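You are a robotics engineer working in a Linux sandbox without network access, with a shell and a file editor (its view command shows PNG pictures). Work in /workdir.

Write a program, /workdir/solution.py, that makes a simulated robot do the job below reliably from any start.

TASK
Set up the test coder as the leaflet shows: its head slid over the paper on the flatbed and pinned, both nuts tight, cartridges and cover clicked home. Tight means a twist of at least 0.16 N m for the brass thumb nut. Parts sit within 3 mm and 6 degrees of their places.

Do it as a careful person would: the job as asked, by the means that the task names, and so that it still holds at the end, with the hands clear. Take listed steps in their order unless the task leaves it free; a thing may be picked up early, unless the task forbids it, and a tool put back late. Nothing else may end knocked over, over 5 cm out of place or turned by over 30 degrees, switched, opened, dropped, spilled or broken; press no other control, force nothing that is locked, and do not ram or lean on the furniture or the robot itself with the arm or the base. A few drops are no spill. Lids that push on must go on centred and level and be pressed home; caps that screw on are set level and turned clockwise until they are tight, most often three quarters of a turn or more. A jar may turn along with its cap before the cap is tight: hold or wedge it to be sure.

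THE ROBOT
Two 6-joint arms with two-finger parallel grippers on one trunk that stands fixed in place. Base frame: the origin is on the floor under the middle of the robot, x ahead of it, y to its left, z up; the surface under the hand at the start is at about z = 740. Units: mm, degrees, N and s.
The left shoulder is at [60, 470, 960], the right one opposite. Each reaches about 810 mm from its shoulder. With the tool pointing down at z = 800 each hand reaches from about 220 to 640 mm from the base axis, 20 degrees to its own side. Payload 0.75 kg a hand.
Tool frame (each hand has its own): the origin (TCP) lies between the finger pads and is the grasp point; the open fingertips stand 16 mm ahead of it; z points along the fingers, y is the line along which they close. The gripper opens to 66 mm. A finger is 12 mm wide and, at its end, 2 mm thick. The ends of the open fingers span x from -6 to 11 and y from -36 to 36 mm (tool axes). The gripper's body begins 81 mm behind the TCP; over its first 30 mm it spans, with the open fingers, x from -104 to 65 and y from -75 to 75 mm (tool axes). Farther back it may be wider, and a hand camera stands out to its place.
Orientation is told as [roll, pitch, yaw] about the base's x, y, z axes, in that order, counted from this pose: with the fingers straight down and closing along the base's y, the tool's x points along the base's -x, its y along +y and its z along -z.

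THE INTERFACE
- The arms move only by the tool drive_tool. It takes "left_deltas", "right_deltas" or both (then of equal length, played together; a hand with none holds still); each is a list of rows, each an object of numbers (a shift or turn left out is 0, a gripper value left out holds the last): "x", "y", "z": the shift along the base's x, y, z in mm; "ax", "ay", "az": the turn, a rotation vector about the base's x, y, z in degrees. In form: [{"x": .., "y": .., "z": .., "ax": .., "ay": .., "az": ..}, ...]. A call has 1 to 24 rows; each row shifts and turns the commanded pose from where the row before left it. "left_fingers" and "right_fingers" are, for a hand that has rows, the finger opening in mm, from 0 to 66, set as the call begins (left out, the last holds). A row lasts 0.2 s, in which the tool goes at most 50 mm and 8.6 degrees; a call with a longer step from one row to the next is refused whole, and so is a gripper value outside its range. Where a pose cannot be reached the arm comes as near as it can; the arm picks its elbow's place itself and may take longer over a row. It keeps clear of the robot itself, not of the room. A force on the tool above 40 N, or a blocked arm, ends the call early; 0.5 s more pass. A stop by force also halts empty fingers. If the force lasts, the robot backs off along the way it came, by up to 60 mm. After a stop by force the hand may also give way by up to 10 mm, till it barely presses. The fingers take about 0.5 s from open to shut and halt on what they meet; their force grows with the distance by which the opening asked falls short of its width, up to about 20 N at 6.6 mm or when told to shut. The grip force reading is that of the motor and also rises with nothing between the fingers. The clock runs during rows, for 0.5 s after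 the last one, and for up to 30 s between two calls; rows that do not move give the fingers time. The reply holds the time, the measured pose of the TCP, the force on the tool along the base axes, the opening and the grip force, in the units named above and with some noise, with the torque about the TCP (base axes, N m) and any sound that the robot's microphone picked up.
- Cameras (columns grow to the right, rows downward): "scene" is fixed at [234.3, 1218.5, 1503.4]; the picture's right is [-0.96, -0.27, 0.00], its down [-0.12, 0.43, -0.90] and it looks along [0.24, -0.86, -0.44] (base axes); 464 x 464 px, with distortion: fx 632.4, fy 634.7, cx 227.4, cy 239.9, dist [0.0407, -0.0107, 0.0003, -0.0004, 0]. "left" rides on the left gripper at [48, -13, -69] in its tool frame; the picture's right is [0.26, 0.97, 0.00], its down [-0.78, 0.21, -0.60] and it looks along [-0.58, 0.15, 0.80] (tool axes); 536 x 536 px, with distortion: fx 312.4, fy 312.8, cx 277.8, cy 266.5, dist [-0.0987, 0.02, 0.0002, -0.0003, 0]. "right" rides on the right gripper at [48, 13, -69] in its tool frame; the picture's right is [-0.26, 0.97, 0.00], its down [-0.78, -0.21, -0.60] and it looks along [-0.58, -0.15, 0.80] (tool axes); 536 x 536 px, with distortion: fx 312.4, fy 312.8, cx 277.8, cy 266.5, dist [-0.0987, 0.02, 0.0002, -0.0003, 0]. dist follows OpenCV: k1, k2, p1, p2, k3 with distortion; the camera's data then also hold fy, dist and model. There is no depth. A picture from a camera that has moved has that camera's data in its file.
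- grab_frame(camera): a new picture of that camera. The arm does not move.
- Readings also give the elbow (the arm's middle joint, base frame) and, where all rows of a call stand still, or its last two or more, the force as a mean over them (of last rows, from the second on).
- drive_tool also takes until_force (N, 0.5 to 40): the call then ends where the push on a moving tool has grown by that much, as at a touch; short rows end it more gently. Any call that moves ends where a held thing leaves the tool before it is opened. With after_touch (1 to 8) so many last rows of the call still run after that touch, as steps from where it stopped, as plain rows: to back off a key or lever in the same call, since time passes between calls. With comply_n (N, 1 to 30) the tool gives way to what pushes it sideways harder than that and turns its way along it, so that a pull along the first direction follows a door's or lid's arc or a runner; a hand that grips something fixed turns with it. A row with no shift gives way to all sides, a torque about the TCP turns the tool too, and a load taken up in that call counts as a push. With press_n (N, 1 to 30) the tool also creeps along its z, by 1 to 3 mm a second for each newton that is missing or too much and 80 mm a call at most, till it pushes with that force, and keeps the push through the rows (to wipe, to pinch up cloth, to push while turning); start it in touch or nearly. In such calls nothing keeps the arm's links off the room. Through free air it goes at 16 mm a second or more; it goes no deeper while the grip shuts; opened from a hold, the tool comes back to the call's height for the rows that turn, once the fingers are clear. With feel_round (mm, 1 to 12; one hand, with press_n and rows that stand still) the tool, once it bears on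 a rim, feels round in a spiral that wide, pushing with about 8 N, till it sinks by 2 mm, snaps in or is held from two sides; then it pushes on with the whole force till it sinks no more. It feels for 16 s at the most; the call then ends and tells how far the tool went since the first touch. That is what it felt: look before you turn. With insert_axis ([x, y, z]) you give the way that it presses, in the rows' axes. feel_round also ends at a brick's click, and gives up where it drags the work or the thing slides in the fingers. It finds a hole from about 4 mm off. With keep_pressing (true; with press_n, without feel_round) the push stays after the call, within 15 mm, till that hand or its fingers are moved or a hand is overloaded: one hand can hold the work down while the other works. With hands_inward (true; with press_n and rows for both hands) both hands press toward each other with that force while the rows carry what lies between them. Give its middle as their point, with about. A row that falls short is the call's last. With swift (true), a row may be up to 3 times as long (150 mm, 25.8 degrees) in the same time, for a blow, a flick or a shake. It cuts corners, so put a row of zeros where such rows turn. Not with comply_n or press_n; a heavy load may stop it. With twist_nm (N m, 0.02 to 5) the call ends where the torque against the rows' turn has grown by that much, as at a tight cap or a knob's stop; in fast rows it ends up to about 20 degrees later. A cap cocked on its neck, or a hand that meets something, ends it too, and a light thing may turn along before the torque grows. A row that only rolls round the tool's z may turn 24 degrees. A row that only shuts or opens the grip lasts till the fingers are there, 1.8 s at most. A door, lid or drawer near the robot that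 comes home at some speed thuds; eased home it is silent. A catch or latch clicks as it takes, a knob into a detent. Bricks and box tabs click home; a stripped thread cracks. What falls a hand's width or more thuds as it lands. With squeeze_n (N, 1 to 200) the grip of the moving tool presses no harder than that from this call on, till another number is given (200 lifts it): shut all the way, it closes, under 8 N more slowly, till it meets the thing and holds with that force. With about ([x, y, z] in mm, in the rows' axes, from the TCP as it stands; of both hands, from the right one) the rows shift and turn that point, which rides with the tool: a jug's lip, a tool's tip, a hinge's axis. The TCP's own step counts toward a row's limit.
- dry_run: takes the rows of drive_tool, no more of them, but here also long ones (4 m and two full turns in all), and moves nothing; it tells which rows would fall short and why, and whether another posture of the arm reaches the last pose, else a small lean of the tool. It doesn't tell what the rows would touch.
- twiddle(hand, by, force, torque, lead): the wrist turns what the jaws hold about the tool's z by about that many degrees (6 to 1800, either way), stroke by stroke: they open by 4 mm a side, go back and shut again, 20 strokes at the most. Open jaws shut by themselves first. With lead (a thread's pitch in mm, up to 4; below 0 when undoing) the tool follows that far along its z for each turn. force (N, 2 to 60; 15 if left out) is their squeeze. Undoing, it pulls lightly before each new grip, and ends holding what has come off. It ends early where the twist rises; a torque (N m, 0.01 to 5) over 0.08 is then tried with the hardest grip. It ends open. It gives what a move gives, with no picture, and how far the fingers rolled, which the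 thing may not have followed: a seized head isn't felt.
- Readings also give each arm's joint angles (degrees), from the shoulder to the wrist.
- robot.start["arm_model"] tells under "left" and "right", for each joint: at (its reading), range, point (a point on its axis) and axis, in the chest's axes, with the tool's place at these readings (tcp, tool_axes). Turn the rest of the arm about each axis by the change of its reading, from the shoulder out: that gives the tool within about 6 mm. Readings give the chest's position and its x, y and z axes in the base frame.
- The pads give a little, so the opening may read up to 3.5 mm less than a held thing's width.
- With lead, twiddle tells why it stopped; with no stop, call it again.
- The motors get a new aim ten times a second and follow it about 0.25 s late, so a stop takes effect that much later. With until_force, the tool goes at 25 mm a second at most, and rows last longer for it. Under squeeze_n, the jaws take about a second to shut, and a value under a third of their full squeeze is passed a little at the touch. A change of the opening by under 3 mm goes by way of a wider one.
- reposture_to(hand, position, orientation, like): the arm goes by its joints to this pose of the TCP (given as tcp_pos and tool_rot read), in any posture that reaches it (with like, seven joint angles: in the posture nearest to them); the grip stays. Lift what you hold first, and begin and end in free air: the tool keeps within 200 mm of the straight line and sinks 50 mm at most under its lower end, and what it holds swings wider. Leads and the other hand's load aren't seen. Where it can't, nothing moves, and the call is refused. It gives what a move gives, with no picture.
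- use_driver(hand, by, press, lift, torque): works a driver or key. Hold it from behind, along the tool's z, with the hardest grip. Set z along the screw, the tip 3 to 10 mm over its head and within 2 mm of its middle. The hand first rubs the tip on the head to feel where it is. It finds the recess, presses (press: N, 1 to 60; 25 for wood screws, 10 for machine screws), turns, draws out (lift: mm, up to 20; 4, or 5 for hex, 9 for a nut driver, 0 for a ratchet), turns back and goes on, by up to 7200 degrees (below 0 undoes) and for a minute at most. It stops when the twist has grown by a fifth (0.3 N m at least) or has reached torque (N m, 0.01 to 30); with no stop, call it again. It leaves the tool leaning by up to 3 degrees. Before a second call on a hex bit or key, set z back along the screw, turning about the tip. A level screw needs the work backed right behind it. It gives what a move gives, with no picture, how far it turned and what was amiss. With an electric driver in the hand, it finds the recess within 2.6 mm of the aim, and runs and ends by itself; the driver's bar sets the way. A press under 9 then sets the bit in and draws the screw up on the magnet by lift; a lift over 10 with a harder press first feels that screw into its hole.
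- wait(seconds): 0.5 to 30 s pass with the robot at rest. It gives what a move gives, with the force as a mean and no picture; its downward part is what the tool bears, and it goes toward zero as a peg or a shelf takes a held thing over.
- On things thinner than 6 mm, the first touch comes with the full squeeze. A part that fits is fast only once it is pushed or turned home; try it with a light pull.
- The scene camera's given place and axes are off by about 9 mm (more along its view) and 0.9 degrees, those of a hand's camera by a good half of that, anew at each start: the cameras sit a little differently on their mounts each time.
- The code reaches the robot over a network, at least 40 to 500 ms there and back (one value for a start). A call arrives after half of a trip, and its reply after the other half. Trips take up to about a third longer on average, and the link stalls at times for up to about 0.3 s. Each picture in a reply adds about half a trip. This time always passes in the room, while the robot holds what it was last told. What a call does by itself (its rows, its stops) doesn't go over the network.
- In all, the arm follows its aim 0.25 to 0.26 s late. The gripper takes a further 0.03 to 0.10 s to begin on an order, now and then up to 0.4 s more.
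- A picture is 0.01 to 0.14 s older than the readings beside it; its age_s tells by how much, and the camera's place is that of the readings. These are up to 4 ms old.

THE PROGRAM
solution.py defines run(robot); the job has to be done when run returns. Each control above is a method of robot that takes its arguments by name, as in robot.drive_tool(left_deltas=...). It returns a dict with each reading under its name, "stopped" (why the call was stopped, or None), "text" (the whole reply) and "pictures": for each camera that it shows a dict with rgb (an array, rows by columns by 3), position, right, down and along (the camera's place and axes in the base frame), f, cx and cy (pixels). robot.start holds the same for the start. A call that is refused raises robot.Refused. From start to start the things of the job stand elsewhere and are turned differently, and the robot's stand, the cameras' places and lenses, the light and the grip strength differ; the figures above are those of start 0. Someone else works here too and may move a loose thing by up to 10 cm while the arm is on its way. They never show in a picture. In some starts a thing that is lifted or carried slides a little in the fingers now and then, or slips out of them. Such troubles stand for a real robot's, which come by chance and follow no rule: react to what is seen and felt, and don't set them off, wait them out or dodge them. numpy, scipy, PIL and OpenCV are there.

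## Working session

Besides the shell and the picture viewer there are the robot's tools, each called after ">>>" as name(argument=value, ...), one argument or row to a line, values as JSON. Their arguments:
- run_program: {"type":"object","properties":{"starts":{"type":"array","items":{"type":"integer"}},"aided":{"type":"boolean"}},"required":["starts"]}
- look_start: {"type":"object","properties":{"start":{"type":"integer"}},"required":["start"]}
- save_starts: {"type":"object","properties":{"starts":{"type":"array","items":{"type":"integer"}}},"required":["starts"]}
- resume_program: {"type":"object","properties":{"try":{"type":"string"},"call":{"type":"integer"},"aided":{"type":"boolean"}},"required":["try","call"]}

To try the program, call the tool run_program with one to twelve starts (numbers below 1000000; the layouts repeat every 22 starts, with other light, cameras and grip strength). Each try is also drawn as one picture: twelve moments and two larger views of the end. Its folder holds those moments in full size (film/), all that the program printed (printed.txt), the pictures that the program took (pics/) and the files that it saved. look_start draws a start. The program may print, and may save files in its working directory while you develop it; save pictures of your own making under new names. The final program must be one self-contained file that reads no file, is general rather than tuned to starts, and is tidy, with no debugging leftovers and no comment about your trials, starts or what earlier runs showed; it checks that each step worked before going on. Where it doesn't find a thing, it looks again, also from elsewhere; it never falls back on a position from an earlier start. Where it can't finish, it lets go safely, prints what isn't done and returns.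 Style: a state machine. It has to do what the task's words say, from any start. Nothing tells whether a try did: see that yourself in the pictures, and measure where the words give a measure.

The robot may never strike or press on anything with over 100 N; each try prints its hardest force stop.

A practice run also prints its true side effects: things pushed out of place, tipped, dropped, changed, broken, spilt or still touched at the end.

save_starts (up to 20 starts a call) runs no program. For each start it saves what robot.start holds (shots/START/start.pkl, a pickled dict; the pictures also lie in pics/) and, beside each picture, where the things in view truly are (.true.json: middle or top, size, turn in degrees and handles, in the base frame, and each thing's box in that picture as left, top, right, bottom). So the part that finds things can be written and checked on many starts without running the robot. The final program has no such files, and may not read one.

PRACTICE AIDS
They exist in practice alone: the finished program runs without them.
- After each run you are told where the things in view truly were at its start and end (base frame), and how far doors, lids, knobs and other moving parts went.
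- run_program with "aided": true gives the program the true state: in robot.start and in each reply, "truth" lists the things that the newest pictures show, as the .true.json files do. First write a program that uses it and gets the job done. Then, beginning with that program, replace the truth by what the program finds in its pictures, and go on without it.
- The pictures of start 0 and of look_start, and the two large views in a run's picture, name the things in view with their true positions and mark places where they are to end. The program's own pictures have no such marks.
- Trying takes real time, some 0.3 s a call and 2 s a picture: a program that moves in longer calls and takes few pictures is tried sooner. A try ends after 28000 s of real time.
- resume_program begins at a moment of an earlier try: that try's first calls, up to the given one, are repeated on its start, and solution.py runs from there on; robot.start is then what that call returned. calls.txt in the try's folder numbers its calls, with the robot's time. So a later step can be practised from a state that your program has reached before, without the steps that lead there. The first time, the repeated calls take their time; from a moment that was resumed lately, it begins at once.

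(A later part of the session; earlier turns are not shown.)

```bash
cd /workdir; cat src/p11_handling.py
```

```text
from p10_hand import *  # local
# ---------------------------------------------------------------------------------------------
# Taking, setting down and fitting parts.
# ---------------------------------------------------------------------------------------------


SLANT, SLANT_REACH = 4.5, 2.3
STROKE, SEATING_TWIST = 300.0, 0.1
NUT_TWISTS = (0.27, 0.25, 0.23, 0.21)  # readings to reach, try by try; the wrist's friction adds 0.05 to the twist
DIAGONALS = unit([(0.8, 1, 0), (-0.8, -1, 0), (-0.8, 1, 0), (0.8, -1, 0)])
SPIRAL = np.array([turn(52 * k * EZ)[:, 0] * (0.6 + 0.16 * k) * (k < 17) for k in range(1, 18)])


class Missing(Trouble):
    """A part is not where it was thought to be."""

    def __init__(self, part, place, complaint="is not where it was"):
        super().__init__("the " + part.kind.name + " " + complaint)
        self.part, self.place = part, place


class Handler(Hand):
    def __init__(self, robot, name, scene):
        super().__init__(robot, name, scene)
        self.width = 0.0

    def grasp(self):
        return Grasp(inverse(self.part.pose), self.width, is_rough=self.grip.is_rough)

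    def send(self, *rows, **options):
        """Plays the rows, and then makes sure that a held part is still between the fingers."""
        is_played = super().send(*rows, **options)
        if self.part is not None and self.opening < max(self.width - 7, self.width / 3):
            part, self.part = self.part, None
            raise Missing(part, apply(self.tool, part.middle))
        return is_played

    def room_at(self, tool, opening, part):
        q = self.joints(tool)
        return self.scene.obstacles(part).room(self, q[None], opening)[0] if np.isfinite(q).all() else -np.inf

    def line_up(self, part, move):
        """Goes over a part and looks at it. Gives the corrected grasp pose, or None if the move no longer fits."""
        before = part.pose
        self.travel(self.joints(shifted(move.tool, move.way)), move.opening)
        if not self.sees(self.look(), part):
            raise Missing(part, part.middle)
        goal = part.pose @ inverse(before) @ move.tool
        needed = min(0.5, self.room_at(move.tool, move.opening, part) - 0.7)
        is_near = np.linalg.norm(apply(goal, PINCH) - apply(move.tool, PINCH)) < 7 and angle_between(goal[:3, 1], move.tool[:3, 1]) < 12
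        return goal if is_near and self.room_at(goal, move.opening, part) > needed else None

    def pick(self, part, move, goal):
        """Comes down round a part, shuts the fingers on it and lifts it."""
        is_tight = min(self.room_at(goal, move.opening, part), (move.opening - move.grasp.width) / 4) < 2.6
        self.glide(shifted(goal, 0.3 * move.way))
        self.glide(shifted(goal, (0.17 if is_tight else 0.1) * move.way), 5.0)
        if is_tight:
            self.glide(shifted(goal, 0.07 * move.way), 2.0)
        self.glide(goal, 3.0, free=False)
        say('  pick miss3', self.miss(goal), 'tight' * bool(is_tight), self.force)  # dev
        if self.miss(goal)[2] > 1.0:
            self.glide(goal, 2.0, free=False)
            say('  pick miss4', self.miss(goal), self.force)  # dev
        off = (inverse(goal) @ self.tool @ np.r_[PINCH, 1])[:3] - PINCH
        self.set_fingers(0)
        width = move.grasp.width
        say('  shut', round(self.opening, 1), 'of', width)  # dev
        if not width - 6 < self.opening < width + (12 if move.grasp.is_rough else 4):
            self.set_fingers(move.opening)
            self.leave(move.way)
            raise Trouble("the " + part.kind.name + " did not come between the fingers")
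        self.part, self.grip, self.width, self.held_share, part.holder = part, move.grasp, width, 0.0, self
        part.pose = shifted(inverse(move.grasp.pose), -off * (1, 0, 1))
        if not move.grasp.is_rough:
            self.fit_held(self.snap())
        if move.grasp.is_rough or part.is_lodged:
            self.leave(HOVER * EZ if part.is_lodged else move.way)
        else:
            self.withdraw()
        part.is_lodged = False
        self.look()

    def over(self, place, height):
        """The tool pose that holds the part this far above a place."""
        return raised(place, height) @ inverse(self.part.pose)

    def offset(self, place):
        """Where the held part's foot is, from a place."""
        return (self.tool @ self.part.pose)[:3, 3] - place[:3, 3]

    def let_go(self, T):
        part, self.part = self.part, None
        part.pose, part.holder = T, None
        self.set_fingers(max(self.opening, self.width) + LET_GO)

    def set_down(self, move):
        self.travel(self.joints(self.over(move.place, 30)))
        self.look()
        self.glide(self.over(move.place, 6))
        self.glide(self.over(move.place, -1), 2.5, free=False)
        say('  set down', self.offset(move.place))  # dev
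        self.let_go(shifted(move.place, self.offset(move.place) * (1, 1, 0)))
        self.withdraw()

    def height(self, place):
        return self.offset(place)[2]

    def bear_down(self, depth, force, sideways=np.zeros((1, 3))):
        """Lowers the held part, then keeps that force on it while it goes along the sideways shifts."""
        down = np.outer((0.4, 0.8, 1, 1), depth * -EZ if np.isscalar(depth) else depth)
        forces = force * np.r_[0, 0, 0.5, np.ones(1 + len(sideways))]
        self.rub(self.part.pose[:3, 3], np.vstack([down, down[-1] + sideways]), forces)

    def come_down(self, place, lead):
        """Brings the held part to just above where it would touch, with a last look on the way."""
        self.glide(self.over(place, lead + 10), 5.0)
        self.look()
        self.glide(self.over(place, lead + 5.5), 4.0)
        self.glide(self.over(place, lead + 3), 3.0)

    def enter(self, place, lead, way=None):
        """Feels for the opening with the held part and tells whether its foot went in.

        It goes round in a spiral, or it leans one way and slides that way until its lower edge catches.
        """
        start = place if way is None else displaced(place, np.r_[-SLANT_REACH * way, SLANT * np.cross(EZ, way)])
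        self.come_down(start, lead)
        miss = self.offset(start) - lead * EZ  # dev
        self.bear_down((lead - 0.7) * EZ - self.offset(start), 3.0,
                       SPIRAL if way is None else np.outer(np.linspace(0.8, 2 * SLANT_REACH + 1.5, 7), way))
        say('  TRY', self.part.kind.name, way, 'miss', miss, 'slid', self.offset(place) - lead * EZ, self.force[2])  # dev
        for _ in range(3):
            if self.is_blocked or self.height(place) < lead - 4.5:
                break
            self.bear_down(self.offset(place) * (-0.5, -0.5, 0) - 2.5 * EZ, 2.5)
            say('    pushed', self.offset(place) - lead * EZ, self.force[2])  # dev
        return self.height(place) < lead - (4.5 if self.is_blocked else 3.0)

    def lift_off(self, place, height):
        self.glide(raised(self.tool, height - self.height(place)), 5.0, free=False)

    def press_home(self, place, clicks):
        """Presses the entered part down to its place and tells whether it got there."""
        if self.height(place) > 7:
            self.glide(self.over(place, 3), 3.0, free=False)
        for attempt, force in enumerate((6, 10, 14, 18, 22) if clicks else (4, 5, 7, 9, 12)):
            is_high = self.height(place) > (5 if clicks or attempt == 0 else 0)
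            self.bear_down(np.clip(self.height(place) + 0.5, 0, 4), force, SPIRAL if is_high else np.zeros((1, 3)))
            say('  PRESS', force, self.offset(place), self.force[2], self.has_clicked)  # dev
            if self.has_clicked if clicks else self.height(place) < 1.2 and self.is_blocked:
                return True
        return False

    def fit(self, seat, place):
        """Puts the held part into its seat and lets go of it; a nut is only started on its thread."""
        self.travel(self.joints(self.over(place, seat.lead + 15)))
        self.look()
        self.has_clicked = False
        for way in (None, *DIAGONALS[:2], None, *DIAGONALS[2:], None):
            if (self.start_thread(place, seat.lead) if seat.kind is NUT
                    else self.enter(place, seat.lead, way) and self.press_home(place, seat.clicks)):
                self.part.seat = seat
                self.ease()
                self.let_go(place)
                return
            self.lift_off(place, seat.lead + 15)
        raise Trouble("the " + seat.name + " does not go in")

    def unwind(self):
        """Rolls the wrist back to where a stroke begins."""
        self.roll(-STROKE / 2 - self.side * self.q[5])

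    def start_thread(self, place, lead):
        """Sets the nut on its stud, turns it and tells whether the thread holds against a light pull."""
        self.unwind()
        place = place @ spin(turn_of(inverse(place) @ self.tool @ self.part.pose)[2])
        self.come_down(place, lead)
        self.bear_down((lead - 0.7) * EZ - self.offset(place), 3.0, 0.7 * SPIRAL)
        say('  NUT on', self.offset(place), self.force)  # dev
        self.roll(STROKE)
        height = self.height(place)
        say('  NUT turned', self.offset(place), self.force)  # dev
        self.glide(raised(self.tool, 6), 2.0, free=False)
        say('  NUT pulled', self.offset(place), self.force)  # dev
        return self.height(place) < height + 3

    def come_round(self, place, height):
        """Brings the open fingers round a nut with the wrist rolled back, their tips this high over its foot."""
        def goal(above):
            upright = turn_onto(self.tool[:3, 2], -EZ) @ self.tool[:3, :3]
            return pose(place[:3, 3] + (TIP[2] + height + above) * EZ, upright)

        self.set_fingers(self.width + 16)
        self.glide(goal(12), 5.0, rest=0)
        self.unwind()
        self.look()
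        self.glide(goal(4), 4.0)
        self.glide(goal(0), 3.0)
        say('  regrip', self.miss(goal(0), PINCH * EZ), self.force)  # dev
        if not self.settle(goal(0), 1.3, PINCH * EZ):
            raise Trouble("the hand does not come round the nut")

    def nip_up(self):
        """Turns a seated nut on in small steps. Gives the twist that was reached twice."""
        start, twists = apply(self.tool, TIP), [0.0]
        for _ in range(12):
            self.roll(3)
            twists = sorted(twists + [self.twist])
            if twists[-2] > NUT_TWISTS[0] or np.linalg.norm(apply(self.tool, TIP) - start) > 4:
                break
        say('  NIP', np.round(100 * np.array(twists)), apply(self.tool, TIP) - start)  # dev
        return twists[-2]

    def tighten(self, place):
        """Turns a started nut stroke by stroke until it is seated, and then until it withstands the twist."""
        turned, tries = STROKE, 0
        for _ in range(16):
            self.come_round(place, max(7.5, 12 - turned / 360))
            self.set_fingers(0)
            if abs(self.opening - self.width) > 6:
                raise Trouble("the nut is not between the fingers")
            before = self.q[5]
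            is_free = self.roll(STROKE, ROW_ROLL if turned < 1700 else 12.0, twist_nm=SEATING_TWIST)
            turned += abs(self.q[5] - before)
            say('  STROKE', round(turned), apply(self.tool, TIP[2] * EZ) - place[:3, 3], 'twist %.2f' % self.twist, round(self.opening, 1), str(self.reply['stopped'])[:60])  # dev
            twist = 0 if is_free else self.nip_up()
            if twist > NUT_TWISTS[min(tries, len(NUT_TWISTS) - 1)]:
                self.set_fingers(self.width + 16)
                self.withdraw()
                return
            tries += not is_free
        raise Trouble("the nut does not come tight")

    def check_seated(self, part):
        """Looks whether a part that was let go lies home; if it is stuck higher, it counts as loose again."""
        seat, views = part.seat, []
        for _ in range(2):
            self.withdraw()
            views.append(self.look())
            fit, excess = fit_seated(views, seat, part.pose, self.scene.coder().solids + self.screens(part))
            say('  SEATED %.2f %.0f excess %.1f' % (fit.share, fit.expected, excess))  # dev
            if fit.share > 0.55 and excess < 2.3:
                return
        if fit.share < 0.35 and fit.expected > 40:
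            raise Missing(part, part.middle)
        if excess > 2.3:
            part.pose, part.seat, part.is_lodged = fit.pose, None, True
            raise Trouble("the " + seat.name + " is not home")

    def measure_head(self, view):
        """Finds how far along its rail the head stands."""
        scene = self.scene
        fit = fit_shape([view], scene.head, pose((0, scene.head_y, 0)), (0.3, 10, 0.3, 0.1, 0.1, 0.1), (16, 10, 6, 4, 3, 2),
                        pose((HOLDER_X, scene.head_y, HOLDER_TOP)), scene.frame.solids + self.screens())
        say('   head %.2f %.0f' % (fit.share, fit.expected), to_vector(fit.pose))  # dev
        if fit.share > 0.5 and fit.expected > 30:
            scene.head_y = fit.pose[1, 3]
        return fit.share > 0.5 and fit.expected > 30

    def slide_head(self, move, target):
        """Grips the head and slides it along its rail."""
        scene, start = self.scene, self.scene.head_y
        self.travel(self.joints(shifted(move.tool, move.way)), move.opening)
        self.measure_head(self.look())
        goal = shifted(move.tool, (scene.head_y - start) * EY)
        self.glide(shifted(goal, 0.2 * move.way))
        self.glide(goal, 4.0, free=False)
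        self.set_fingers(0)
        say('  shut', round(self.opening, 1), 'of', move.grasp.width, self.miss(goal))  # dev
        gripped_at, lead = self.tool[1, 3] - scene.head_y, 0.0
        for _ in range(6):
            way = target - scene.head_y
            if abs(way) < 0.5:
                break
            self.glide(shifted(goal, (target - start + lead * np.sign(way)) * EY), 8.0 if abs(way) > 8 else 1.0, free=False)
            scene.head_y = self.tool[1, 3] - gripped_at
            lead += (target - scene.head_y) * np.sign(way)
            say('  slid', round(scene.head_y, 2), 'lead', round(lead, 1), self.force, self.reply.get('sound'), self.reply['stopped'])  # dev
        self.set_fingers(move.opening)
        self.withdraw()
        self.measure_head(self.look(with_head=False))
```

```bash
cd /workdir; grep -vE "orient|tumbled" runs/024_start45/say.txt | sed -n '/^\[195\]/,/^\[420\]/p' | cut -c1-170 | head -70; echo ======; grep -vE "orient|tumbled|STATE" runs/024_start49/say.txt | awk -F'[][]' '$2>=85 && $2<=330' | cut -c1-170 | head -70
```

```text
[195]     REPLY ['stopped in row 7 (left hand): the held thing left the tool; the commanded pose is now the measured one']
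[195] TROUBLE the thumb nut is not where it was
[195] STATE recover cpu 212
[197] STATE choose cpu 212
[197] STATE search cpu 212
[216] found late [('thumb nut', array([-55.5,  66.2,  50.7]), np.float64(-0.6470634564552379))]
[216] STATE choose cpu 237
[216] STATE fetch cpu 237
[216] FETCH thumb nut right cost 10.2 4.2 staged width 26 lean 45 [ 271.4 -144.7    8.6] 
[218]    sees thumb nut 0.79 0.81 123 [-0.2  0.3  0.2  0.  -0.1 -1.6]
[221]   pick miss3 [0.8 1.5 1.5]  [-3.1 -1.2  3.1]
[222]   pick miss4 [-0.5  0.9  0. ] [10.3  4.9 -4.1]
[223]   shut 24.3 of 26
[224]    held  0.83 76 [-0.6  0.  -0.5  0.  -0.  -0. ] foot [-0.4  0.  -0.7]
[226] STATE carry cpu 240
[226] STATE rest cpu 240
[226] REST cost 3.8 [-69.4 170.2  22.9   0.    0.   30. ] lean 45
[231]   set down [ 0.1  0.  -0.1]
[233] STATE choose cpu 243
[233] STATE fetch cpu 243
[233] FETCH thumb nut left cost 1.0 0.3 direct width 26 lean 0 [-69.3 170.2  31.5] 
[236]    sees thumb nut 0.84 0.87 107 [ 1.5  1.5  0.1 -0.   0.  -0.1]
[239]   pick miss3 [-0.6  1.3 -1.6]  [0.6 0.  2.4]
[240]   shut 24.6 of 26
[241]    held  0.84 77 [-1.4 -0.  -1.5 -0.  -0.   0. ] foot [-0.  -0.   0.1]
[243] STATE carry cpu 248
[243] STATE fit cpu 248
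[243] FIT thumb nut cost 0.9 lean 0 q [ 55.2  54.2  53.4  -1.2  69.8 -19.6]
[251]   NUT on [ 3.1 -3.7 17.3] [-5.4  8.2 15.4]
[252]   NUT turned [-28.  -16.    7.8] [-14.5   8.3  10.3]
[253]   NUT pulled [-29.5 -16.2   8.4] [-0.5  0.5 -4.1]
[255] STATE choose cpu 249
[255] STATE tighten cpu 249
[262]   regrip [0.1 0.5 0.5] [-5.4  8.6  1.1]
[264]   STROKE 599 [-0.2  0.1 10.8] twist 0.04 24.2 None
[270]   regrip [0.4 0.2 0.3] [-7.1 10.   1. ]
[272]   STROKE 899 [ 0.7 -0.2  9.5] twist 0.02 24.2 None
[278]   regrip [-1.8  1.3 -1.4] [-5.5  7.7  0.7]
[282]   STROKE 1198 [ 0.2 -0.2  7.1] twist 0.05 24.3 None
[288]   regrip [0.5 1.1 0.3] [ 2.  -2.4  2.1]
[290]   STROKE 1498 [-0.6  0.4  8.1] twist 0.01 24.3 None
[296]   regrip [ 1.2 -1.5  2.4] [-6.1  9.   0.7]
[301]   STROKE 1798 [ 0.9 -0.4  8. ] twist 0.05 24.0 None
[307]   regrip [ 1.7 -2.3  1.7] [-3.9  5.4  1.4]
[314]   STROKE 2097 [1.5 0.1 9.1] twist 0.02 24.2 None
[320]   regrip [0.5 0.7 0.4] [-7.7 10.6  0.8]
[322]     REPLY ['stopped in row 9 (left hand): the torque grew by the amount asked; the commanded pose is now the measured one']
[322]   STROKE 2183 [-0.5  0.2  7.7] twist -0.25 24.3 stopped in row 9 (left hand): the torque grew by the amount 
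[327]   NIP [ 0. 14. 21. 25. 39. 40.] [-0.3  0.3 -0.2]
[329] STATE choose cpu 252
[329] STATE fetch cpu 252
[329] FETCH thumb nut right cost 24.5 1.5 staged width 26 lean 20 [-55.5  66.2  50.7] 
[332]    sees thumb nut 0.31 0.65 55 [ 1.  -7.1  0.  -0.  -0.  -4.2]
[332] TROUBLE the thumb nut is not where it was
[332] STATE recover cpu 254
[334] STATE choose cpu 254
[334] STATE search cpu 254
[339] found [('thumb nut', array([-83.3,  12.4,  31.6]), np.float64(0.9999999946058432))]
[339] STATE choose cpu 256
[339] STATE fetch cpu 256
[339] FETCH thumb nut right cost 0.6 0.3 direct width 26 lean 0 [-83.3  12.4  31.6] 
[342]    sees thumb nut 0.77 0.79 109 [-0.3 -1.2  0.2 -0.   0.   1. ]
[345]   pick miss3 [0.  0.8 1. ]  [1.2 1.5 2.6]
[346]   shut 24.4 of 26
[347]    held  0.81 80 [ 1.   0.1  1.  -0.  -0.   0. ] foot [0.2 0.1 0.1]
[349] STATE carry cpu 261
[349] STATE fit cpu 261
[349] FIT thumb nut cost 0.3 lean 0 q [46.4 38.9 82.1  1.2 58.4 29.8]
[357]   NUT on [ 2.  -0.1  8.1] [-0.7 -1.1  3.8]
[358]   NUT turned [1.1 1.3 7.4] [2.2 1.6 3.9]
======
[85]   shut 24.9 of 26
[86]    held  0.66 79 [-0.6  0.  -0.3  0.  -0.   0. ] foot [ 0.4  0.  -0.6]
[88] FIT thumb nut cost 2.6 lean 0 q [ 62.1  65.5  30.1   0.6  82.3 150.8]
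[97]   NUT on [-0.6 -0.8  5.7] [2.2 2.  1. ]
[98]   NUT turned [0.6 0.5 5.2] [-0.2 -3.7 -2.9]
[99]   NUT pulled [ 0.3 -0.   9.6] [ 7.7 14.3 -7.3]
[100]     REPLY ['stopped in row 6 (right hand): the held thing left the tool; the commanded pose is now the measured one']
[100] TROUBLE the thumb nut is not where it was
[122] found late [('thumb nut', array([-55. ,  61.2,  51.9]), np.float64(0.9990042303312436))]
[122] FETCH thumb nut left cost 0.5 0.1 direct width 26 lean 3 [-55.   61.2  51.9] 
[125]    sees thumb nut 0.77 0.79 108 [ 0.2  0.2  0.1 -0.   0.  -1.9]
[128]   pick miss3 [-0.5 -0.1 -0.7]  [ 0.2 -1.2  2.4]
[129]   shut 24.7 of 26
[130]    held  0.81 78 [-0.6  0.  -1.3  0.  -0.   0. ] foot [-0.1  0.  -0.5]
[132]    held MOVED 0.56 81 [-4.5 -0.2  6.9  0.  -0.   0. ] foot [-3.9 -0.2  8.2]
[132] FIT thumb nut cost 0.1 lean 0 q [ 53.4  38.6  81.2   4.3  59.7 -95.2]
[133]     REPLY ['stopped in row 1 (left hand): the held thing left the tool; the commanded pose is now the measured one']
[133] TROUBLE the thumb nut is not where it was
[156] found late [('thumb nut', array([-54.8,  61.1,  51.4]), np.float64(0.9988841000160513))]
[156] FETCH thumb nut left cost 2.5 2.1 direct width 26 lean 3 [-54.8  61.1  51.4] 
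[159]    sees thumb nut 0.77 0.79 108 [ 0.1  0.4  0.1 -0.   0.   3.2]
[162]   pick miss3 [ 0.2  0.7 -1.2]  [ 1.1 -2.   1.5]
[163]   shut 24.6 of 26
[164]    held  0.80 77 [-0.   0.1 -1.9  0.  -0.   0. ] foot [-0.4  0.1 -0.7]
[165]     REPLY ['stopped in row 7 (left hand): the force on the tool passed its limit at 40 N (the readings are from after the stop); the commanded pose is now the measu
[166]    held MOVED 0.68 81 [-3.  -0.2  7.1  0.   0.   0. ] foot [-3.  -0.3  9. ]
[166] FIT thumb nut cost 0.1 lean 0 q [  53.6   38.7   81.1    4.3   59.8 -140. ]
[168]     REPLY ['stopped in row 1 (left hand): the held thing left the tool; the commanded pose is now the measured one']
[168] TROUBLE the thumb nut is not where it was
[191] found late [('thumb nut', array([-55.1,  61. ,  50.9]), np.float64(0.9972352394240079))]
[191] FETCH thumb nut right cost 3.0 0.5 direct width 26 lean 4 [-55.1  61.   50.9] 
[193]    sees thumb nut 0.74 0.76 107 [0.3 0.5 0.1 0.  0.  1.3]
[196]   pick miss3 [ 0.4 -0.2  0.4]  [ -7.2 -12.9   1.1]
[197]   shut 24.7 of 26
[198]    held  0.70 79 [-0.1 -0.  -0.1  0.  -0.  -0. ] foot [ 0.3 -0.  -0.6]
[199]     REPLY ['stopped in row 7 (right hand): the held thing left the tool; the commanded pose is now the measured one']
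[199] TROUBLE the thumb nut is not where it was
[224] found late [('thumb nut', array([-54.7,  61. ,  50.8]), np.float64(0.9962648726959542))]
[224] FETCH thumb nut right cost 3.6 0.8 direct width 26 lean 0 [ -20.4 -197.6    8.8] 
[227]    sees thumb nut 0.73 0.75 107 [-0.5  0.2  0.1  0.  -0.  -0.4]
[231]   pick miss3 [ 0.4 -0.2 -0.1] tight [-2.8 -3.4  3.6]
[232]   shut 24.5 of 26
[233]    held  0.66 77 [ 0.3  0.  -0.5  0.  -0.  -0. ] foot [ 0.2  0.  -0.4]
[235] FIT thumb nut cost 2.6 lean 0 q [ 62.1  65.2  30.8   0.6  81.9 150.7]
[237]    held MOVED 0.65 81 [ 1.3  0.1  0.7 -0.  -0.   0. ] foot [1.  0.1 1.2]
[243]   NUT on [ 4.6  3.8 20.2] [-4.7 -8.6 12.4]
[244]   NUT turned [-0.5  4.3 16.4] [ 3.1  4.9 14.5]
[245]   NUT pulled [-1.   4.7 21.7] [-1.  -1.7 -4.5]
[249]    held MOVED 0.75 75 [ 0.2  0.  -4.4 -0.  -0.   0. ] foot [-1.1 -0.1 -5.1]
[252]   NUT on [ 1.8  3.5 19. ] [ 3.6  6.  17.6]
[253]   NUT turned [-0.1  3.8 17.9] [ -5.9 -11.3  14.6]
[254]   NUT pulled [ 0.4  4.  20.6] [ 4.8  8.5 -3.3]
[262]   regrip [0.7 0.8 0.9] [ -7.  -13.8   0.7]
[264]   STROKE 599 [ 0.7  0.8 11.1] twist 0.02 24.2 None
[270]   regrip [1.9 1.7 4.8] [ 0.7  0.5 -3.1]
[274] TROUBLE the hand does not come round the nut
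[282]   regrip [ 0.1 -0.6  1. ] [ -6.4 -12.    0.3]
[284]   STROKE 599 [ 1.7  2.4 18.1] twist 0.02 24.1 None
[290]   regrip [-1.1 -1.6 -4.7] [ 0.5 -0.3 -0.5]
[296]   STROKE 899 [ 0.1 -0.3 11.3] twist 0.04 24.4 None
[302]   regrip [1.7 1.8 2.6] [ -7.4 -12.8   1.3]
[306]   STROKE 1199 [ 0.3 -0.2  8.3] twist 0.04 24.3 None
[312]   regrip [ -1.7  -2.1 -10.3] [ 4.1  9.  -0.3]
[316] TROUBLE the hand does not come round the nut
[324]   regrip [-0.2  0.7  2.5] [ 5.2  9.9 -2.6]
[329]     REPLY ['stopped in row 10 (right hand): the torque grew by the amount asked; the commanded pose is now the measured one']
[329]   STROKE 464 [-0.8 -1.1 10. ] twist -0.31 24.7 stopped in row 10 (right hand): the torque grew by the amoun
```

```bash
cd /workdir; grep -vE "orient|tumbled|STATE" runs/024_start52/say.txt | awk -F'[][]' '$2>=80 && $2<=330' | cut -c1-170 | head -80; echo; grep -h "NUT pulled\|NUT turned" runs/024_*/say.txt | cut -c1-100
```

```text
[80]   SEATED 0.82 131 excess -0.4
[80] FETCH thumb nut right cost 2.7 0.4 direct width 26 lean 0 [ -25.2 -351.9    8.7] 
[82]    sees thumb nut 0.00 0.00 109 [0. 0. 0. 0. 0. 0.]
[82] TROUBLE the thumb nut is not where it was
[88] found [('thumb nut', array([ -17.1, -442.5,    8.7]), np.float64(0.9999999848168443))]
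[88] FETCH thumb nut right cost 2.7 0.4 direct width 26 lean 0 [ -17.1 -442.5    8.7] 
[90]    sees thumb nut 0.75 0.78 109 [ 0.4 -0.3  0.1  0.   0.   0.9]
[93]   pick miss3 [-1.9 -0.5 -1. ]  [1.3 0.2 2.1]
[94]   shut 24.9 of 26
[95]    held  0.74 78 [-1.5  0.  -1.3  0.  -0.  -0. ] foot [ 0.4  0.  -0.3]
[97] FIT thumb nut cost 2.7 lean 0 q [  61.3   65.9   29.1    3.2   83.1 -123.2]
[105]     REPLY ['stopped in row 6 (right hand): the force on the tool passed its limit at 40 N (the readings are from after the stop); the commanded pose is now the meas
[106]   NUT on [-1.4 -0.1  4.6] [ -6.3 -11.    4.6]
[107]   NUT turned [-0.4 -0.5  3.8] [-2.  -3.6  4.3]
[108]   NUT pulled [-0.5 -0.9  4.2] [  0.5   1.2 -10. ]
[116]   regrip [ -2.4  -4.2 -12.9] [ 6.3 12.5 -1. ]
[121]     REPLY ['stopped in row 12 (right hand): the held thing left the tool; the commanded pose is now the measured one']
[121]   STROKE 504 [ 3.6  6.1 45. ] twist -0.03 0.2 stopped in row 12 (right hand): the held thing left the tool
[122]   NIP [0. 1.] [ 1.8  2.9 12.2]
[128]   regrip [-0.4 -0.6 -3.8] [ -7.2 -12.3   1.2]
[132] TROUBLE the hand does not come round the nut
[140]   regrip [0.3 1.1 4.6] [ 2.2  3.2 -0.2]
[144]   STROKE 600 [-0.2  1.4 12.9] twist 0.06 24.0 None
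[150]   regrip [ -2.1  -3.9 -13.3] [-4.6 -6.9 -1.4]
[154] TROUBLE the hand does not come round the nut
[162]   regrip [-0.7 -2.1 -8.2] [0.3 3.3 1.7]
[167]     REPLY ['stopped in row 10 (right hand): the held thing left the tool; the commanded pose is now the measured one']
[167]   STROKE 477 [ 1.7  6.2 36.6] twist 0.01 0.0 stopped in row 10 (right hand): the held thing left the tool
[168]   NIP [-1.  0.] [ -1.6  -3.  -11.5]
[174]   regrip [0.2 0.8 2.1] [ 8.2 16.1 -3.2]
[179]   STROKE 776 [-0.1  0.4 12.4] twist 0.02 24.4 None
[185]   regrip [ -1.   -4.7 -14.1] [ 7.  11.6 -1.5]
[189] TROUBLE the hand does not come round the nut
[197]   regrip [0.6 1.3 1.2] [-4.7 -7.8  1. ]
[201] TROUBLE the hand does not come round the nut
[209]   regrip [-0.2 -1.3 -6.2] [ 4.3  7.5 -0.3]
[213]   STROKE 600 [-0.3  0.4 12.7] twist 0.04 24.3 None
[219]   regrip [1.7 1.8 5.3] [-2.8 -5.2 -2.3]
[223] TROUBLE the hand does not come round the nut
[231]   regrip [ -2.4  -3.2 -13. ] [ 4.5  8.8 -0.3]
[237]     REPLY ['stopped in row 9 (right hand): the held thing left the tool; the commanded pose is now the measured one']
[237]   STROKE 454 [ 2.   5.  30.5] twist 0.01 0.2 stopped in row 9 (right hand): the held thing left the tool;
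[238]   NIP [-1.  0.] [-0.8 -1.2 -4.3]
[244]   regrip [ 2.   3.8 10.1] [ 5.1  8.3 -1.3]
[250]     REPLY ['stopped in row 6 (right hand): the held thing left the tool; the commanded pose is now the measured one']
[250]   STROKE 539 [ 6.2  8.8 42.8] twist 0.01 0.4 stopped in row 6 (right hand): the held thing left the tool;
[251]   NIP [0. 3.] [0.4 1.  5.9]
[257]   regrip [ 1.4 -0.3 -2. ] [-10.8 -19.    7.6]
[263]   STROKE 839 [-1.2 -1.   7.9] twist 0.01 24.4 None
[266]     REPLY ['stopped in row 11 (right hand): the arm was blocked (hand on something outside); the commanded pose is now the measured one']
[269]   regrip [0.8 1.7 0.4] [ -6.4 -11.7   0.3]
[275]     REPLY ['stopped in row 10 (right hand): the torque grew by the amount asked; the commanded pose is now the measured one']
[275]   STROKE 999 [-0.2 -0.  11.4] twist -0.29 24.3 stopped in row 10 (right hand): the torque grew by the amoun
[280]   NIP [ 0. 10. 19. 23. 37. 41.] [ 0.3  0.  -0.1]
[282] FETCH thumb nut right cost 5.1 1.2 staged width 26 lean 22 [ 268.2 -216.5    8.6] 
[284]    sees thumb nut 0.78 0.80 88 [ 0.  -0.   0.1  0.   0.   1.1]
[287]   pick miss3 [ 0.3  0.4 -0.1]  [-11.4  -3.1   1.9]
[288]   shut 24.8 of 26
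[289]    held  0.74 66 [-0.7 -0.  -0.7 -0.  -0.   0. ] foot [-0.3 -0.  -0.4]
[291] REST cost 1.7 [ 57.4 -89.2  22.9   0.    0.  180. ] lean 23
[297]   set down [2.6 1.  0.7]
[299] FETCH thumb nut right cost 0.6 0.3 direct width 26 lean 0 [ 60.  -88.2  31.5] 
[302]    sees thumb nut 0.79 0.81 107 [-0.4 -0.   0.1  0.   0.  -0.2]
[305]   pick miss3 [-1.8 -0.5 -4. ]  [-3.2 -1.6  2.4]
[306]   shut 24.6 of 26
[307]    held  0.79 76 [-1.3  0.1 -3.5 -0.  -0.  -0. ] foot [0.4 0.1 0.5]
[309] FIT thumb nut cost 0.3 lean 0 q [54.5 39.7 81.3  3.3 57.2 49.8]
[317]   NUT on [-0.2  0.   6.1] [-1.  -1.7 -0.1]
[318]   NUT turned [-0.2  0.2  5.2] [1.6 1.9 4. ]
[319]   NUT pulled [-0.3 -0.2  6.7] [  0.4   0.6 -16.7]
[327]   regrip [-0.5  1.2  1. ] [0.4 0.8 3.6]
[330]   STROKE 600 [-0.1  1.4 10.4] twist -0.05 24.1 None

[127]   NUT turned [-0.1 -0.2  3.8] [-0.1 -1.4  2.3]
[128]   NUT pulled [-0.4 -0.3  4. ] [  1.    2.8 -15.2]
[230]   NUT turned [0.8 1.2 6.2] [5.2 3.7 4.4]
[231]   NUT pulled [0.1 1.  6.7] [  4.5   3.9 -18.3]
[99]   NUT turned [0.5 0.2 4.6] [-0.7 -1.7  0. ]
[100]   NUT pulled [ 0.3 -0.9  8.3] [  0.   -2.7 -14.1]
[252]   NUT turned [-28.  -16.    7.8] [-14.5   8.3  10.3]
[253]   NUT pulled [-29.5 -16.2   8.4] [-0.5  0.5 -4.1]
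[358]   NUT turned [1.1 1.3 7.4] [2.2 1.6 3.9]
[359]   NUT pulled [0.9 1.3 7.6] [  6.3   6.1 -16.2]
[98]   NUT turned [0.6 0.5 5.2] [-0.2 -3.7 -2.9]
[99]   NUT pulled [ 0.3 -0.   9.6] [ 7.7 14.3 -7.3]
[244]   NUT turned [-0.5  4.3 16.4] [ 3.1  4.9 14.5]
[245]   NUT pulled [-1.   4.7 21.7] [-1.  -1.7 -4.5]
[253]   NUT turned [-0.1  3.8 17.9] [ -5.9 -11.3  14.6]
[254]   NUT pulled [ 0.4  4.  20.6] [ 4.8  8.5 -3.3]
[383]   NUT turned [ 0.5 -0.4  5.1] [-3.   3.3 -2.3]
[384]   NUT pulled [-0.  -0.2  7.6] [  1.7  -2.  -13.9]
[107]   NUT turned [-0.4 -0.5  3.8] [-2.  -3.6  4.3]
[108]   NUT pulled [-0.5 -0.9  4.2] [  0.5   1.2 -10. ]
[318]   NUT turned [-0.2  0.2  5.2] [1.6 1.9 4. ]
[319]   NUT pulled [-0.3 -0.2  6.7] [  0.4   0.6 -16.7]
[116]   NUT turned [-0.3  0.   4.9] [-0.9  1.   2.7]
[117]   NUT pulled [-0.6  0.1  5.5] [  5.1  -6.3 -17. ]
[203]   NUT turned [-0.  -1.1  4.2] [-2.1 -5.   3.3]
[204]   NUT pulled [-0.2 -1.2  4.3] [  5.6  11.6 -10.6]
[96]   NUT turned [0.4 0.3 4.2] [ 6.9 10.1  6. ]
[97]   NUT pulled [0.3 0.2 4.3] [ -3.7  -5.1 -15.8]
[210]   NUT turned [0.2 0.6 4.7] [-0.1 -0.1  0. ]
[211]   NUT pulled [-0.1  0.5  4.7] [  4.3   3.4 -19.5]
[112]   NUT turned [0.3 0.3 5.1] [ 1.2 -3.8  7.7]
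[113]   NUT pulled [0.  0.3 5. ] [  3.8  -6.3 -17.5]
[216]   NUT turned [0.1 1.  5.2] [1.8 3.  5.6]
[217]   NUT pulled [-0.1  0.3  6.5] [ -1.   -0.3 -17.2]
[116]   NUT turned [ 0.  -0.1  5.3] [-2.7  3.1  1.8]
[117]   NUT pulled [-0.2  0.1  6.4] [  2.7  -2.6 -17.6]
[202]   NUT turned [-0.1  0.9  5.1] [2.3 3.8 7. ]
[203]   NUT pulled [-0.4  0.6  5.8] [  0.9  -0.4 -16.2]
[100]   NUT turned [-0.1  1.1  6.4] [ 0.8 -1.7  1.9]
[101]   NUT pulled [-0.1  0.6  7.4] [  2.8   4.4 -15.1]
[189]   NUT turned [0.1 2.5 6.1] [4.3 3.1 8.1]
[190]   NUT pulled [-0.   2.   7.1] [  2.2   2.2 -17.6]
[112]   NUT turned [-0.9  0.3  5.2] [-1.2  3.1  7.3]
[113]   NUT pulled [-1.4  0.5  5.5] [  0.8  -2.1 -18.3]
[217]   NUT turned [0.5 0.7 5.2] [0.  1.1 7.4]
[218]   NUT pulled [0.1 0.7 5.5] [ -0.8  -0.9 -19.3]
[114]   NUT turned [0.4 0.1 4.5] [ 1.2 -0.7  6.3]
[115]   NUT pulled [0.2 0.3 4.8] [  1.8  -2.7 -17.3]
[203]   NUT turned [0.6 3.6 4.7] [5.5 5.5 1.6]
[204]   NUT pulled [0.4 3.2 5.9] [  1.9   1.8 -16.2]
[98]   NUT turned [-0.1  0.2  4.5] [ 0.1 -1.9 -1.3]
[99]   NUT pulled [-0.5 -0.4  5.7] [ -1.4  -3.7 -19.4]
[187]   NUT turned [-0.3 -1.1  4.8] [ 0.3 -1.7 10.4]
[188]   NUT pulled [-0.9 -0.9  5.5] [ -0.2   0.1 -19.3]
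```

```bash
cd /workdir; cat src/p12_job.py
```

```text
from p11_handling import *  # local
# ---------------------------------------------------------------------------------------------
# The job, as a state machine. Each state is a method that returns the next state.
# ---------------------------------------------------------------------------------------------

REGRASP_COST, ROUGH_COST, HOPELESS = 3.0, 4.0, 34.0
MOST_TROUBLES, MOST_RESTINGS, MOST_SLIDES = 8, 8, 10
WITHIN_REACH = np.array([(170.0, 780.0), (-720.0, 740.0)])
HEAD_GRIPS = (((RAIL_X, 0, 116), EX, 40, 0.5), ((HOLDER_X, 31, 60), EX, 49), ((HOLDER_X, -31, 60), EX, 49),
              ((HOLDER_X, RING_Y, 60), EX, 29))
HEAD_GRASPS = [grasp for grip in HEAD_GRIPS for grasp in grasps_round(*grip) if grasp.pose[2, 2] < -0.3]


def cells_of(area, pitch):
    """Points just above the table or the flatbed, all over an area."""
    cells = grid(*(np.arange(low, high + 1, pitch) for low, high in area), [12])
    return cells + np.outer(ground(cells), EZ)


class Job:
    def __init__(self, robot):
        self.robot, self.scene = robot, Scene()
        self.hands = [Handler(robot, name, self.scene) for name in ("left", "right")]
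        self.hands[0].other, self.hands[1].other = self.hands[::-1]
        self.seat, self.part, self.move = None, None, NO_MOVE
        self.is_direct, self.stance = False, None
        self.lost_at = None
        self.unchecked = [seat for seat in SEATS if seat.is_on_head]
        self.tried = []
        self.troubles, self.restings, self.slides = (collections.Counter() for _ in range(3))

    def run(self):
        state = self.survey
        while state is not None:
            say('STATE', state.__name__, 'cpu %.0f' % time.process_time())  # dev
            try:
                state = state()
            except (Trouble, self.robot.Refused) as trouble:
                say('TROUBLE', trouble)  # dev
                state = self.after(trouble, state)

    def after(self, trouble, state):
        """The state that follows a trouble."""
        if isinstance(trouble, Missing):
            self.scene.parts.remove(trouble.part)
            self.lost_at = trouble.place
        self.troubles[self.seat] += 1
        if self.troubles[self.seat] <= MOST_TROUBLES and state != self.survey:
            return self.recover
        print("Giving up:", trouble)
        return self.report if state == self.give_up else self.give_up

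    def survey(self):
        """Finds the coder, calibrates both arms against it and finds the loose parts."""
        scene, left = self.scene, self.hands[0]
        views = {hand: [hand.view_of(self.robot.start["pictures"][hand.name])] for hand in self.hands}
        for hand in self.hands:
            hand.find_own_mount(views[hand])
        if not left.find_coder(views[left][0]):
            for posture in left.outlooks(330)[::7]:
                left.travel(posture, OPEN)
                if left.find_coder(left.snap()):
                    break
            else:
                raise Trouble("the coder is not to be seen")
        scene.is_found = True
        left.other.calibration.place(left.calibration.base)
        area = WITHIN_REACH + left.calibration.base[:2, 3:]
        cells = cells_of(area + ((70, -40), (80, -60)), 33)
        need = np.full(len(cells), 2.0)
        for hand in self.hands:
            for view in itertools.islice(hand.look_round(cells, need), 6):
                views[hand].append(view)
                if scene.leaflet is None and len(views[hand]) > 3:
                    leaflet, match = find_leaflet(views[hand], scene.coder())
                    scene.leaflet = leaflet if match > 0.6 else None
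            hand.set_fingers(24)
            views[hand].append(hand.look())
            hand.find_own_mount(views[hand])
            for view in views[hand]:
                view.pose = hand.calibration.tool(view.q) @ hand.calibration.mount
            hand.table_tone[:] = table_tone(views[hand], cells - 11 * EZ, scene.coder().solids + scene.solids())
        views = views[left] + views[left.other]
        scene.table = table_extent(views, scene, area)
        scene.parts.append(Part(ROLLER, ROLLER_IN_RACK))
        find_parts(views, scene, scene.table)
        say('table', scene.table.ravel(), 'leaflet', None if scene.leaflet is None else to_vector(scene.leaflet), [(p.kind.name, p.middle) for p in scene.parts])  # dev
        return self.choose

    def open_seats(self):
        parts = [self.scene.part_in(seat) for seat in SEATS]
        return [seat for seat, part in zip(SEATS, parts) if part is None or part.needs_turning]

    def choose(self):
        """Goes on with the first of the leaflet's steps that is not done."""
        scene = self.scene
        if not self.open_seats():
            return self.inspect
        self.seat = self.open_seats()[0]
        if self.lost_at is not None:
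            return self.search
        if scene.part_in(self.seat) is not None:
            return self.tighten
        if self.seat.kind is PIN and abs(scene.head_y) > 1:
            return self.look_ahead if self.unchecked else self.slide
        return self.fetch if scene.loose(self.seat.kind) else self.search

    def search(self):
        """Looks for a missing part: where it was lost first, then all over the table."""
        scene, count = self.scene, len(self.scene.parts)
        areas = [(scene.table, 33, 300), (scene.table, 33, 230)]
        if self.lost_at is not None:
            near = np.clip(self.lost_at[:2, None] + (-140, 140), scene.table[:, :1], scene.table[:, 1:])
            areas.insert(0, (near, 16, 220))
        self.lost_at = None

        def is_over():
            return len(scene.parts) > count and (scene.loose(self.seat.kind) or scene.part_in(self.seat))

        for area, pitch, height in areas:
            cells, views = cells_of(area, pitch), []
            need = np.full(len(cells), 2.5)
            for hand in sorted(self.hands, key=lambda each: each.side * apply(inverse(each.calibration.base), cells).mean(0)[1]):
                for view in itertools.islice(hand.look_round(cells, need, height), 6):
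                    views.append(view)
                    if len(views) > 1:
                        find_parts(views[-4:], scene, area, witnesses=2)
                    if is_over():
                        say('found', [(p.kind.name, p.middle, p.pose[2, 2]) for p in scene.parts[count:]])  # dev
                        return self.choose
            find_parts(views, scene, area)
            if not is_over():
                find_lodged(views, scene, self.seat)
            if not is_over():
                find_tumbled(views, scene, self.seat.kind, area)
            if is_over():
                say('found late', [(p.kind.name, p.middle, p.pose[2, 2]) for p in scene.parts[count:]])  # dev
                return self.choose
        self.troubles[self.seat] += MOST_TROUBLES // 2
        raise Trouble("the " + self.seat.name + " is not to be found")

    def ways_to_seat(self, part):
        scene = self.scene.with_head_at(0) if abs(self.scene.head_y) > 1 and self.seat.is_on_head else self.scene
        obstacles, place = scene.obstacles(part), scene.place_of(self.seat)
        moves = [move for hand in self.hands for move in seat_moves(hand, obstacles, place, self.seat, part.kind.grasps)]
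        if cheapest(moves).cost == np.inf:
            raise Trouble("there is no way to fit the " + self.seat.name)
        return [move for move in moves if move.cost < np.inf]

    def ways_to_take(self, part, scene):
        """The moves that can take a part: true grasps, or else one rough grasp. What failed before costs more."""
        obstacles = scene.obstacles(part)
        moves = [move for hand in self.hands for move in pick_moves(hand, obstacles, part.kind, part.pose, part.kind.grasps)]
        moves = [move for move in moves if move.cost < np.inf]
        for move, tool in itertools.product(moves, self.tried):
            move.cost += 2.0 * (np.linalg.norm(difference(move.tool, tool) * (0.5, 0.5, 0.5, 1, 1, 1)) < 15)
        if cheapest(moves).cost > 2 * ROUGH_COST:
            rough = cheapest([rough_move(hand, obstacles, part, len(self.tried)) for hand in self.hands])
            if rough.cost + ROUGH_COST < min(cheapest(moves).cost, HOPELESS):
                return [rough]
        return moves

    def best_way_to_take(self, part, may_fit):
        """The cost of a part up to its seat, whether it gets there without a rest, and the move to take it with."""
        moves, onward = self.ways_to_take(part, self.scene), self.ways_to_seat(part)
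        detour = REGRASP_COST * (1 + self.restings[self.seat])
        if not moves or moves[0].grasp.is_rough:
            return cheapest(moves).cost + ROUGH_COST + 2 * detour, False, cheapest(moves)
        then = {(way.hand, way.grasp): way.cost for way in onward if may_fit}
        options = [(move.cost + then.get((move.hand, move.grasp), np.inf), True, move) for move in moves]
        if min(option[0] for option in options) > cheapest(onward).cost + cheapest(moves).cost + detour:
            relay = Relay(self.scene, self.scene.lasting_obstacles(part), part.kind, onward)
            for move in sorted(moves, key=lambda move: move.cost)[:70]:
                if move.cost + detour + relay.then.min() < min(option[0] for option in options):
                    options.append((move.cost + detour + relay.estimate(move.hand, move.grasp), False, move))
        return min(options, key=lambda option: option[0])

    def look_ahead(self):
        """Before the head is slid, moves out a part that it would then put out of reach."""
        scene, self.seat = self.scene, self.unchecked[0]
        for part in scene.loose(self.seat.kind) if self.restings[self.seat] + self.troubles[self.seat] < 3 else ():
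            later = cheapest(self.ways_to_take(part, scene.with_head_at(0))).cost
            if later > 10 and cheapest(self.ways_to_take(part, scene)).cost < later - 2:
                return self.fetch
        self.unchecked.pop(0)
        return self.choose

    def fetch(self):
        """Takes up a part for the seat at hand."""
        may_fit = not self.seat.is_on_head or abs(self.scene.head_y) <= 1 or not self.scene.loose(PIN)
        for attempt in range(4):
            (cost, self.is_direct, self.move), self.part = min(
                ((self.best_way_to_take(part, may_fit), part) for part in self.scene.loose(self.seat.kind)),
                key=lambda option: option[0][0])
            if cost == np.inf or self.restings[self.seat] > MOST_RESTINGS:
                self.troubles[self.seat] += MOST_TROUBLES // 2
                raise Missing(self.part, self.part.middle, "cannot be taken where it seems to lie")
            say('FETCH', self.seat.kind.name, self.move.hand.name, 'cost %.1f %.1f' % (cost, self.move.cost), 'rough' if self.move.grasp.is_rough else 'direct' if self.is_direct else 'staged', 'width', self.move.grasp.width, 'lean %.0f' % angle_between(self.move.tool[:3, 2], -EZ), self.part.middle, getattr(self.move, 'trial', ''))  # dev
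            self.tried.append(self.move.tool)
            goal = self.move.hand.line_up(self.part, self.move)
            if goal is not None:
                self.stance = self.part.kind.resting(self.part.pose[:3, :3]) if self.move.grasp.is_rough else None
                self.move.hand.pick(self.part, self.move, goal)
                return self.carry
            self.tried.pop()
        raise Trouble("the " + self.seat.name + " does not lie as it seemed to")

    def carry(self):
        """Decides where the held part goes: to its seat, or to a place where it can be taken anew."""
        hand, seat, scene = self.part.holder, self.seat, self.scene
        for grasp in (hand.grasp(), hand.grip) if self.is_direct else ():
            (self.move,) = seat_moves(hand, scene.obstacles(), scene.place_of(seat), seat, [grasp])
            if self.move.cost < np.inf:
                return self.fit
        return self.rest

    def resting_move(self, hand, onward):
        relay = Relay(self.scene, self.scene.lasting_obstacles(), hand.part.kind, onward, self.stance)
        move = cheapest([relay.best_move(hand, grasp) for grasp in (hand.grasp(), hand.grip)])
        if move.cost == np.inf:
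            raise Trouble("there is nowhere to set the " + hand.part.kind.name + " down")
        return move

    def rest(self):
        """Sets the held part down."""
        hand = self.part.holder
        self.move = self.resting_move(hand, self.ways_to_seat(self.part))
        say('REST cost %.1f' % self.move.cost, to_vector(self.move.place), 'lean %.0f' % angle_between(self.move.tool[:3, 2], -EZ))  # dev
        self.restings[self.seat] += 1
        hand.set_down(self.move)
        return self.choose

    def fit(self):
        """Seats the held part. Should that fail, it is set down and taken anew."""
        say('FIT', self.seat.kind.name, 'cost %.1f' % self.move.cost, 'lean %.0f' % angle_between(self.move.tool[:3, 2], -EZ), 'q', self.move.hand.joints(self.move.tool))  # dev
        hand, self.is_direct = self.move.hand, False
        hand.fit(self.seat, self.move.place)
        self.tried.clear()
        if self.seat.clicks:
            hand.withdraw()
        elif not self.part.needs_turning:
            hand.check_seated(self.part)
        return self.choose

    def tighten(self):
        nut = self.scene.part_in(self.seat)
        hand = min(self.hands, key=lambda each: np.linalg.norm(apply(each.tool, TIP) - nut.middle))
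        if np.linalg.norm((apply(hand.tool, TIP) - nut.middle) * (1, 1, 0.2)) > 15 or angle_between(hand.tool[:3, 2], -EZ) > 10:
            move = cheapest(self.ways_to_seat(nut))
            hand, hand.width = move.hand, move.grasp.width
            hand.travel(hand.joints(raised(move.tool, HOVER)), OPEN)
        hand.tighten(nut.pose)
        nut.needs_turning = False
        return self.choose

    def slide(self):
        """Slides the head toward its place over the paper, as far as one grip allows."""
        scene, start = self.scene, self.scene.head_y
        self.slides[self.seat] += 1
        for share in (1, 0.6, 0.35) if self.slides[self.seat] <= MOST_SLIDES else ():
            target = start * (1 - share)
            move = cheapest([head_move(hand, scene, target, grasp) for hand in self.hands for grasp in HEAD_GRASPS])
            if move.cost < (7 if share == 1 else np.inf):
                say('SLIDE', move.hand.name, 'cost %.1f' % move.cost, 'to', target, 'width', move.grasp.width, 'lean %.0f' % angle_between(move.tool[:3, 2], -EZ))  # dev
                move.hand.slide_head(move, target)
                return self.choose
        self.troubles[self.seat] += MOST_TROUBLES
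        raise Trouble("the head cannot be slid over the paper")

    def recover(self):
        """Gets the hands into free air after a trouble."""
        for hand in self.hands:
            if not hand.is_parked:
                if hand.part is None:
                    hand.set_fingers(hand.opening + LET_GO)
                if apply(hand.tool, TIP)[2] < CARRIAGE_TOP + HOVER:
                    hand.withdraw()
                if self.seat.kind is PIN:
                    hand.measure_head(hand.look(with_head=False))
        return self.choose if all(hand.part is None for hand in self.hands) else self.carry

    def inspect(self):
        """Looks the finished coder over; a part that has left its seat is looked for and fitted again."""
        scene, hand = self.scene, min(self.hands, key=lambda each: each.is_parked)
        parts = [part for part in scene.parts if part.kind in (ROLLER, PIN, COVER, EYE)]
        tops = np.array([apply(part.pose, (part.kind.height + 3) * EZ) for part in parts])
        views = list(itertools.islice(hand.look_round(tops, np.full(len(tops), 2.0), 260), 2))
        for part in parts:
            fit, excess = fit_seated(views, part.seat, part.pose, scene.coder().solids + scene.solids(part))
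            say('  INSPECT', part.kind.name, '%.2f %.0f excess %.1f' % (fit.share, fit.expected, excess))  # dev
            if fit.share < 0.3 and fit.expected > 40:
                raise Missing(part, part.middle)
        return self.finish

    def finish(self):
        for hand in self.hands:
            hand.park()
        return self.report

    def give_up(self):
        """Sets down what is held and takes the hands away."""
        for hand in self.hands:
            if hand.part is not None:
                hand.set_down(self.resting_move(hand, [Move(0.0, hand, grasp=hand.grip)]))
            elif not hand.is_parked and self.scene.is_found:
                hand.set_fingers(hand.opening + LET_GO)
                hand.withdraw()
        return self.finish() if self.scene.is_found else self.report

    def report(self):
        undone = [seat.name for seat in self.open_seats()] + ["head over the paper"] * int(abs(self.scene.head_y) > 3)
        print("Not done: " + ", ".join(undone) if undone else "The coder is set up.")


def run(robot):
    Job(robot).run()
```

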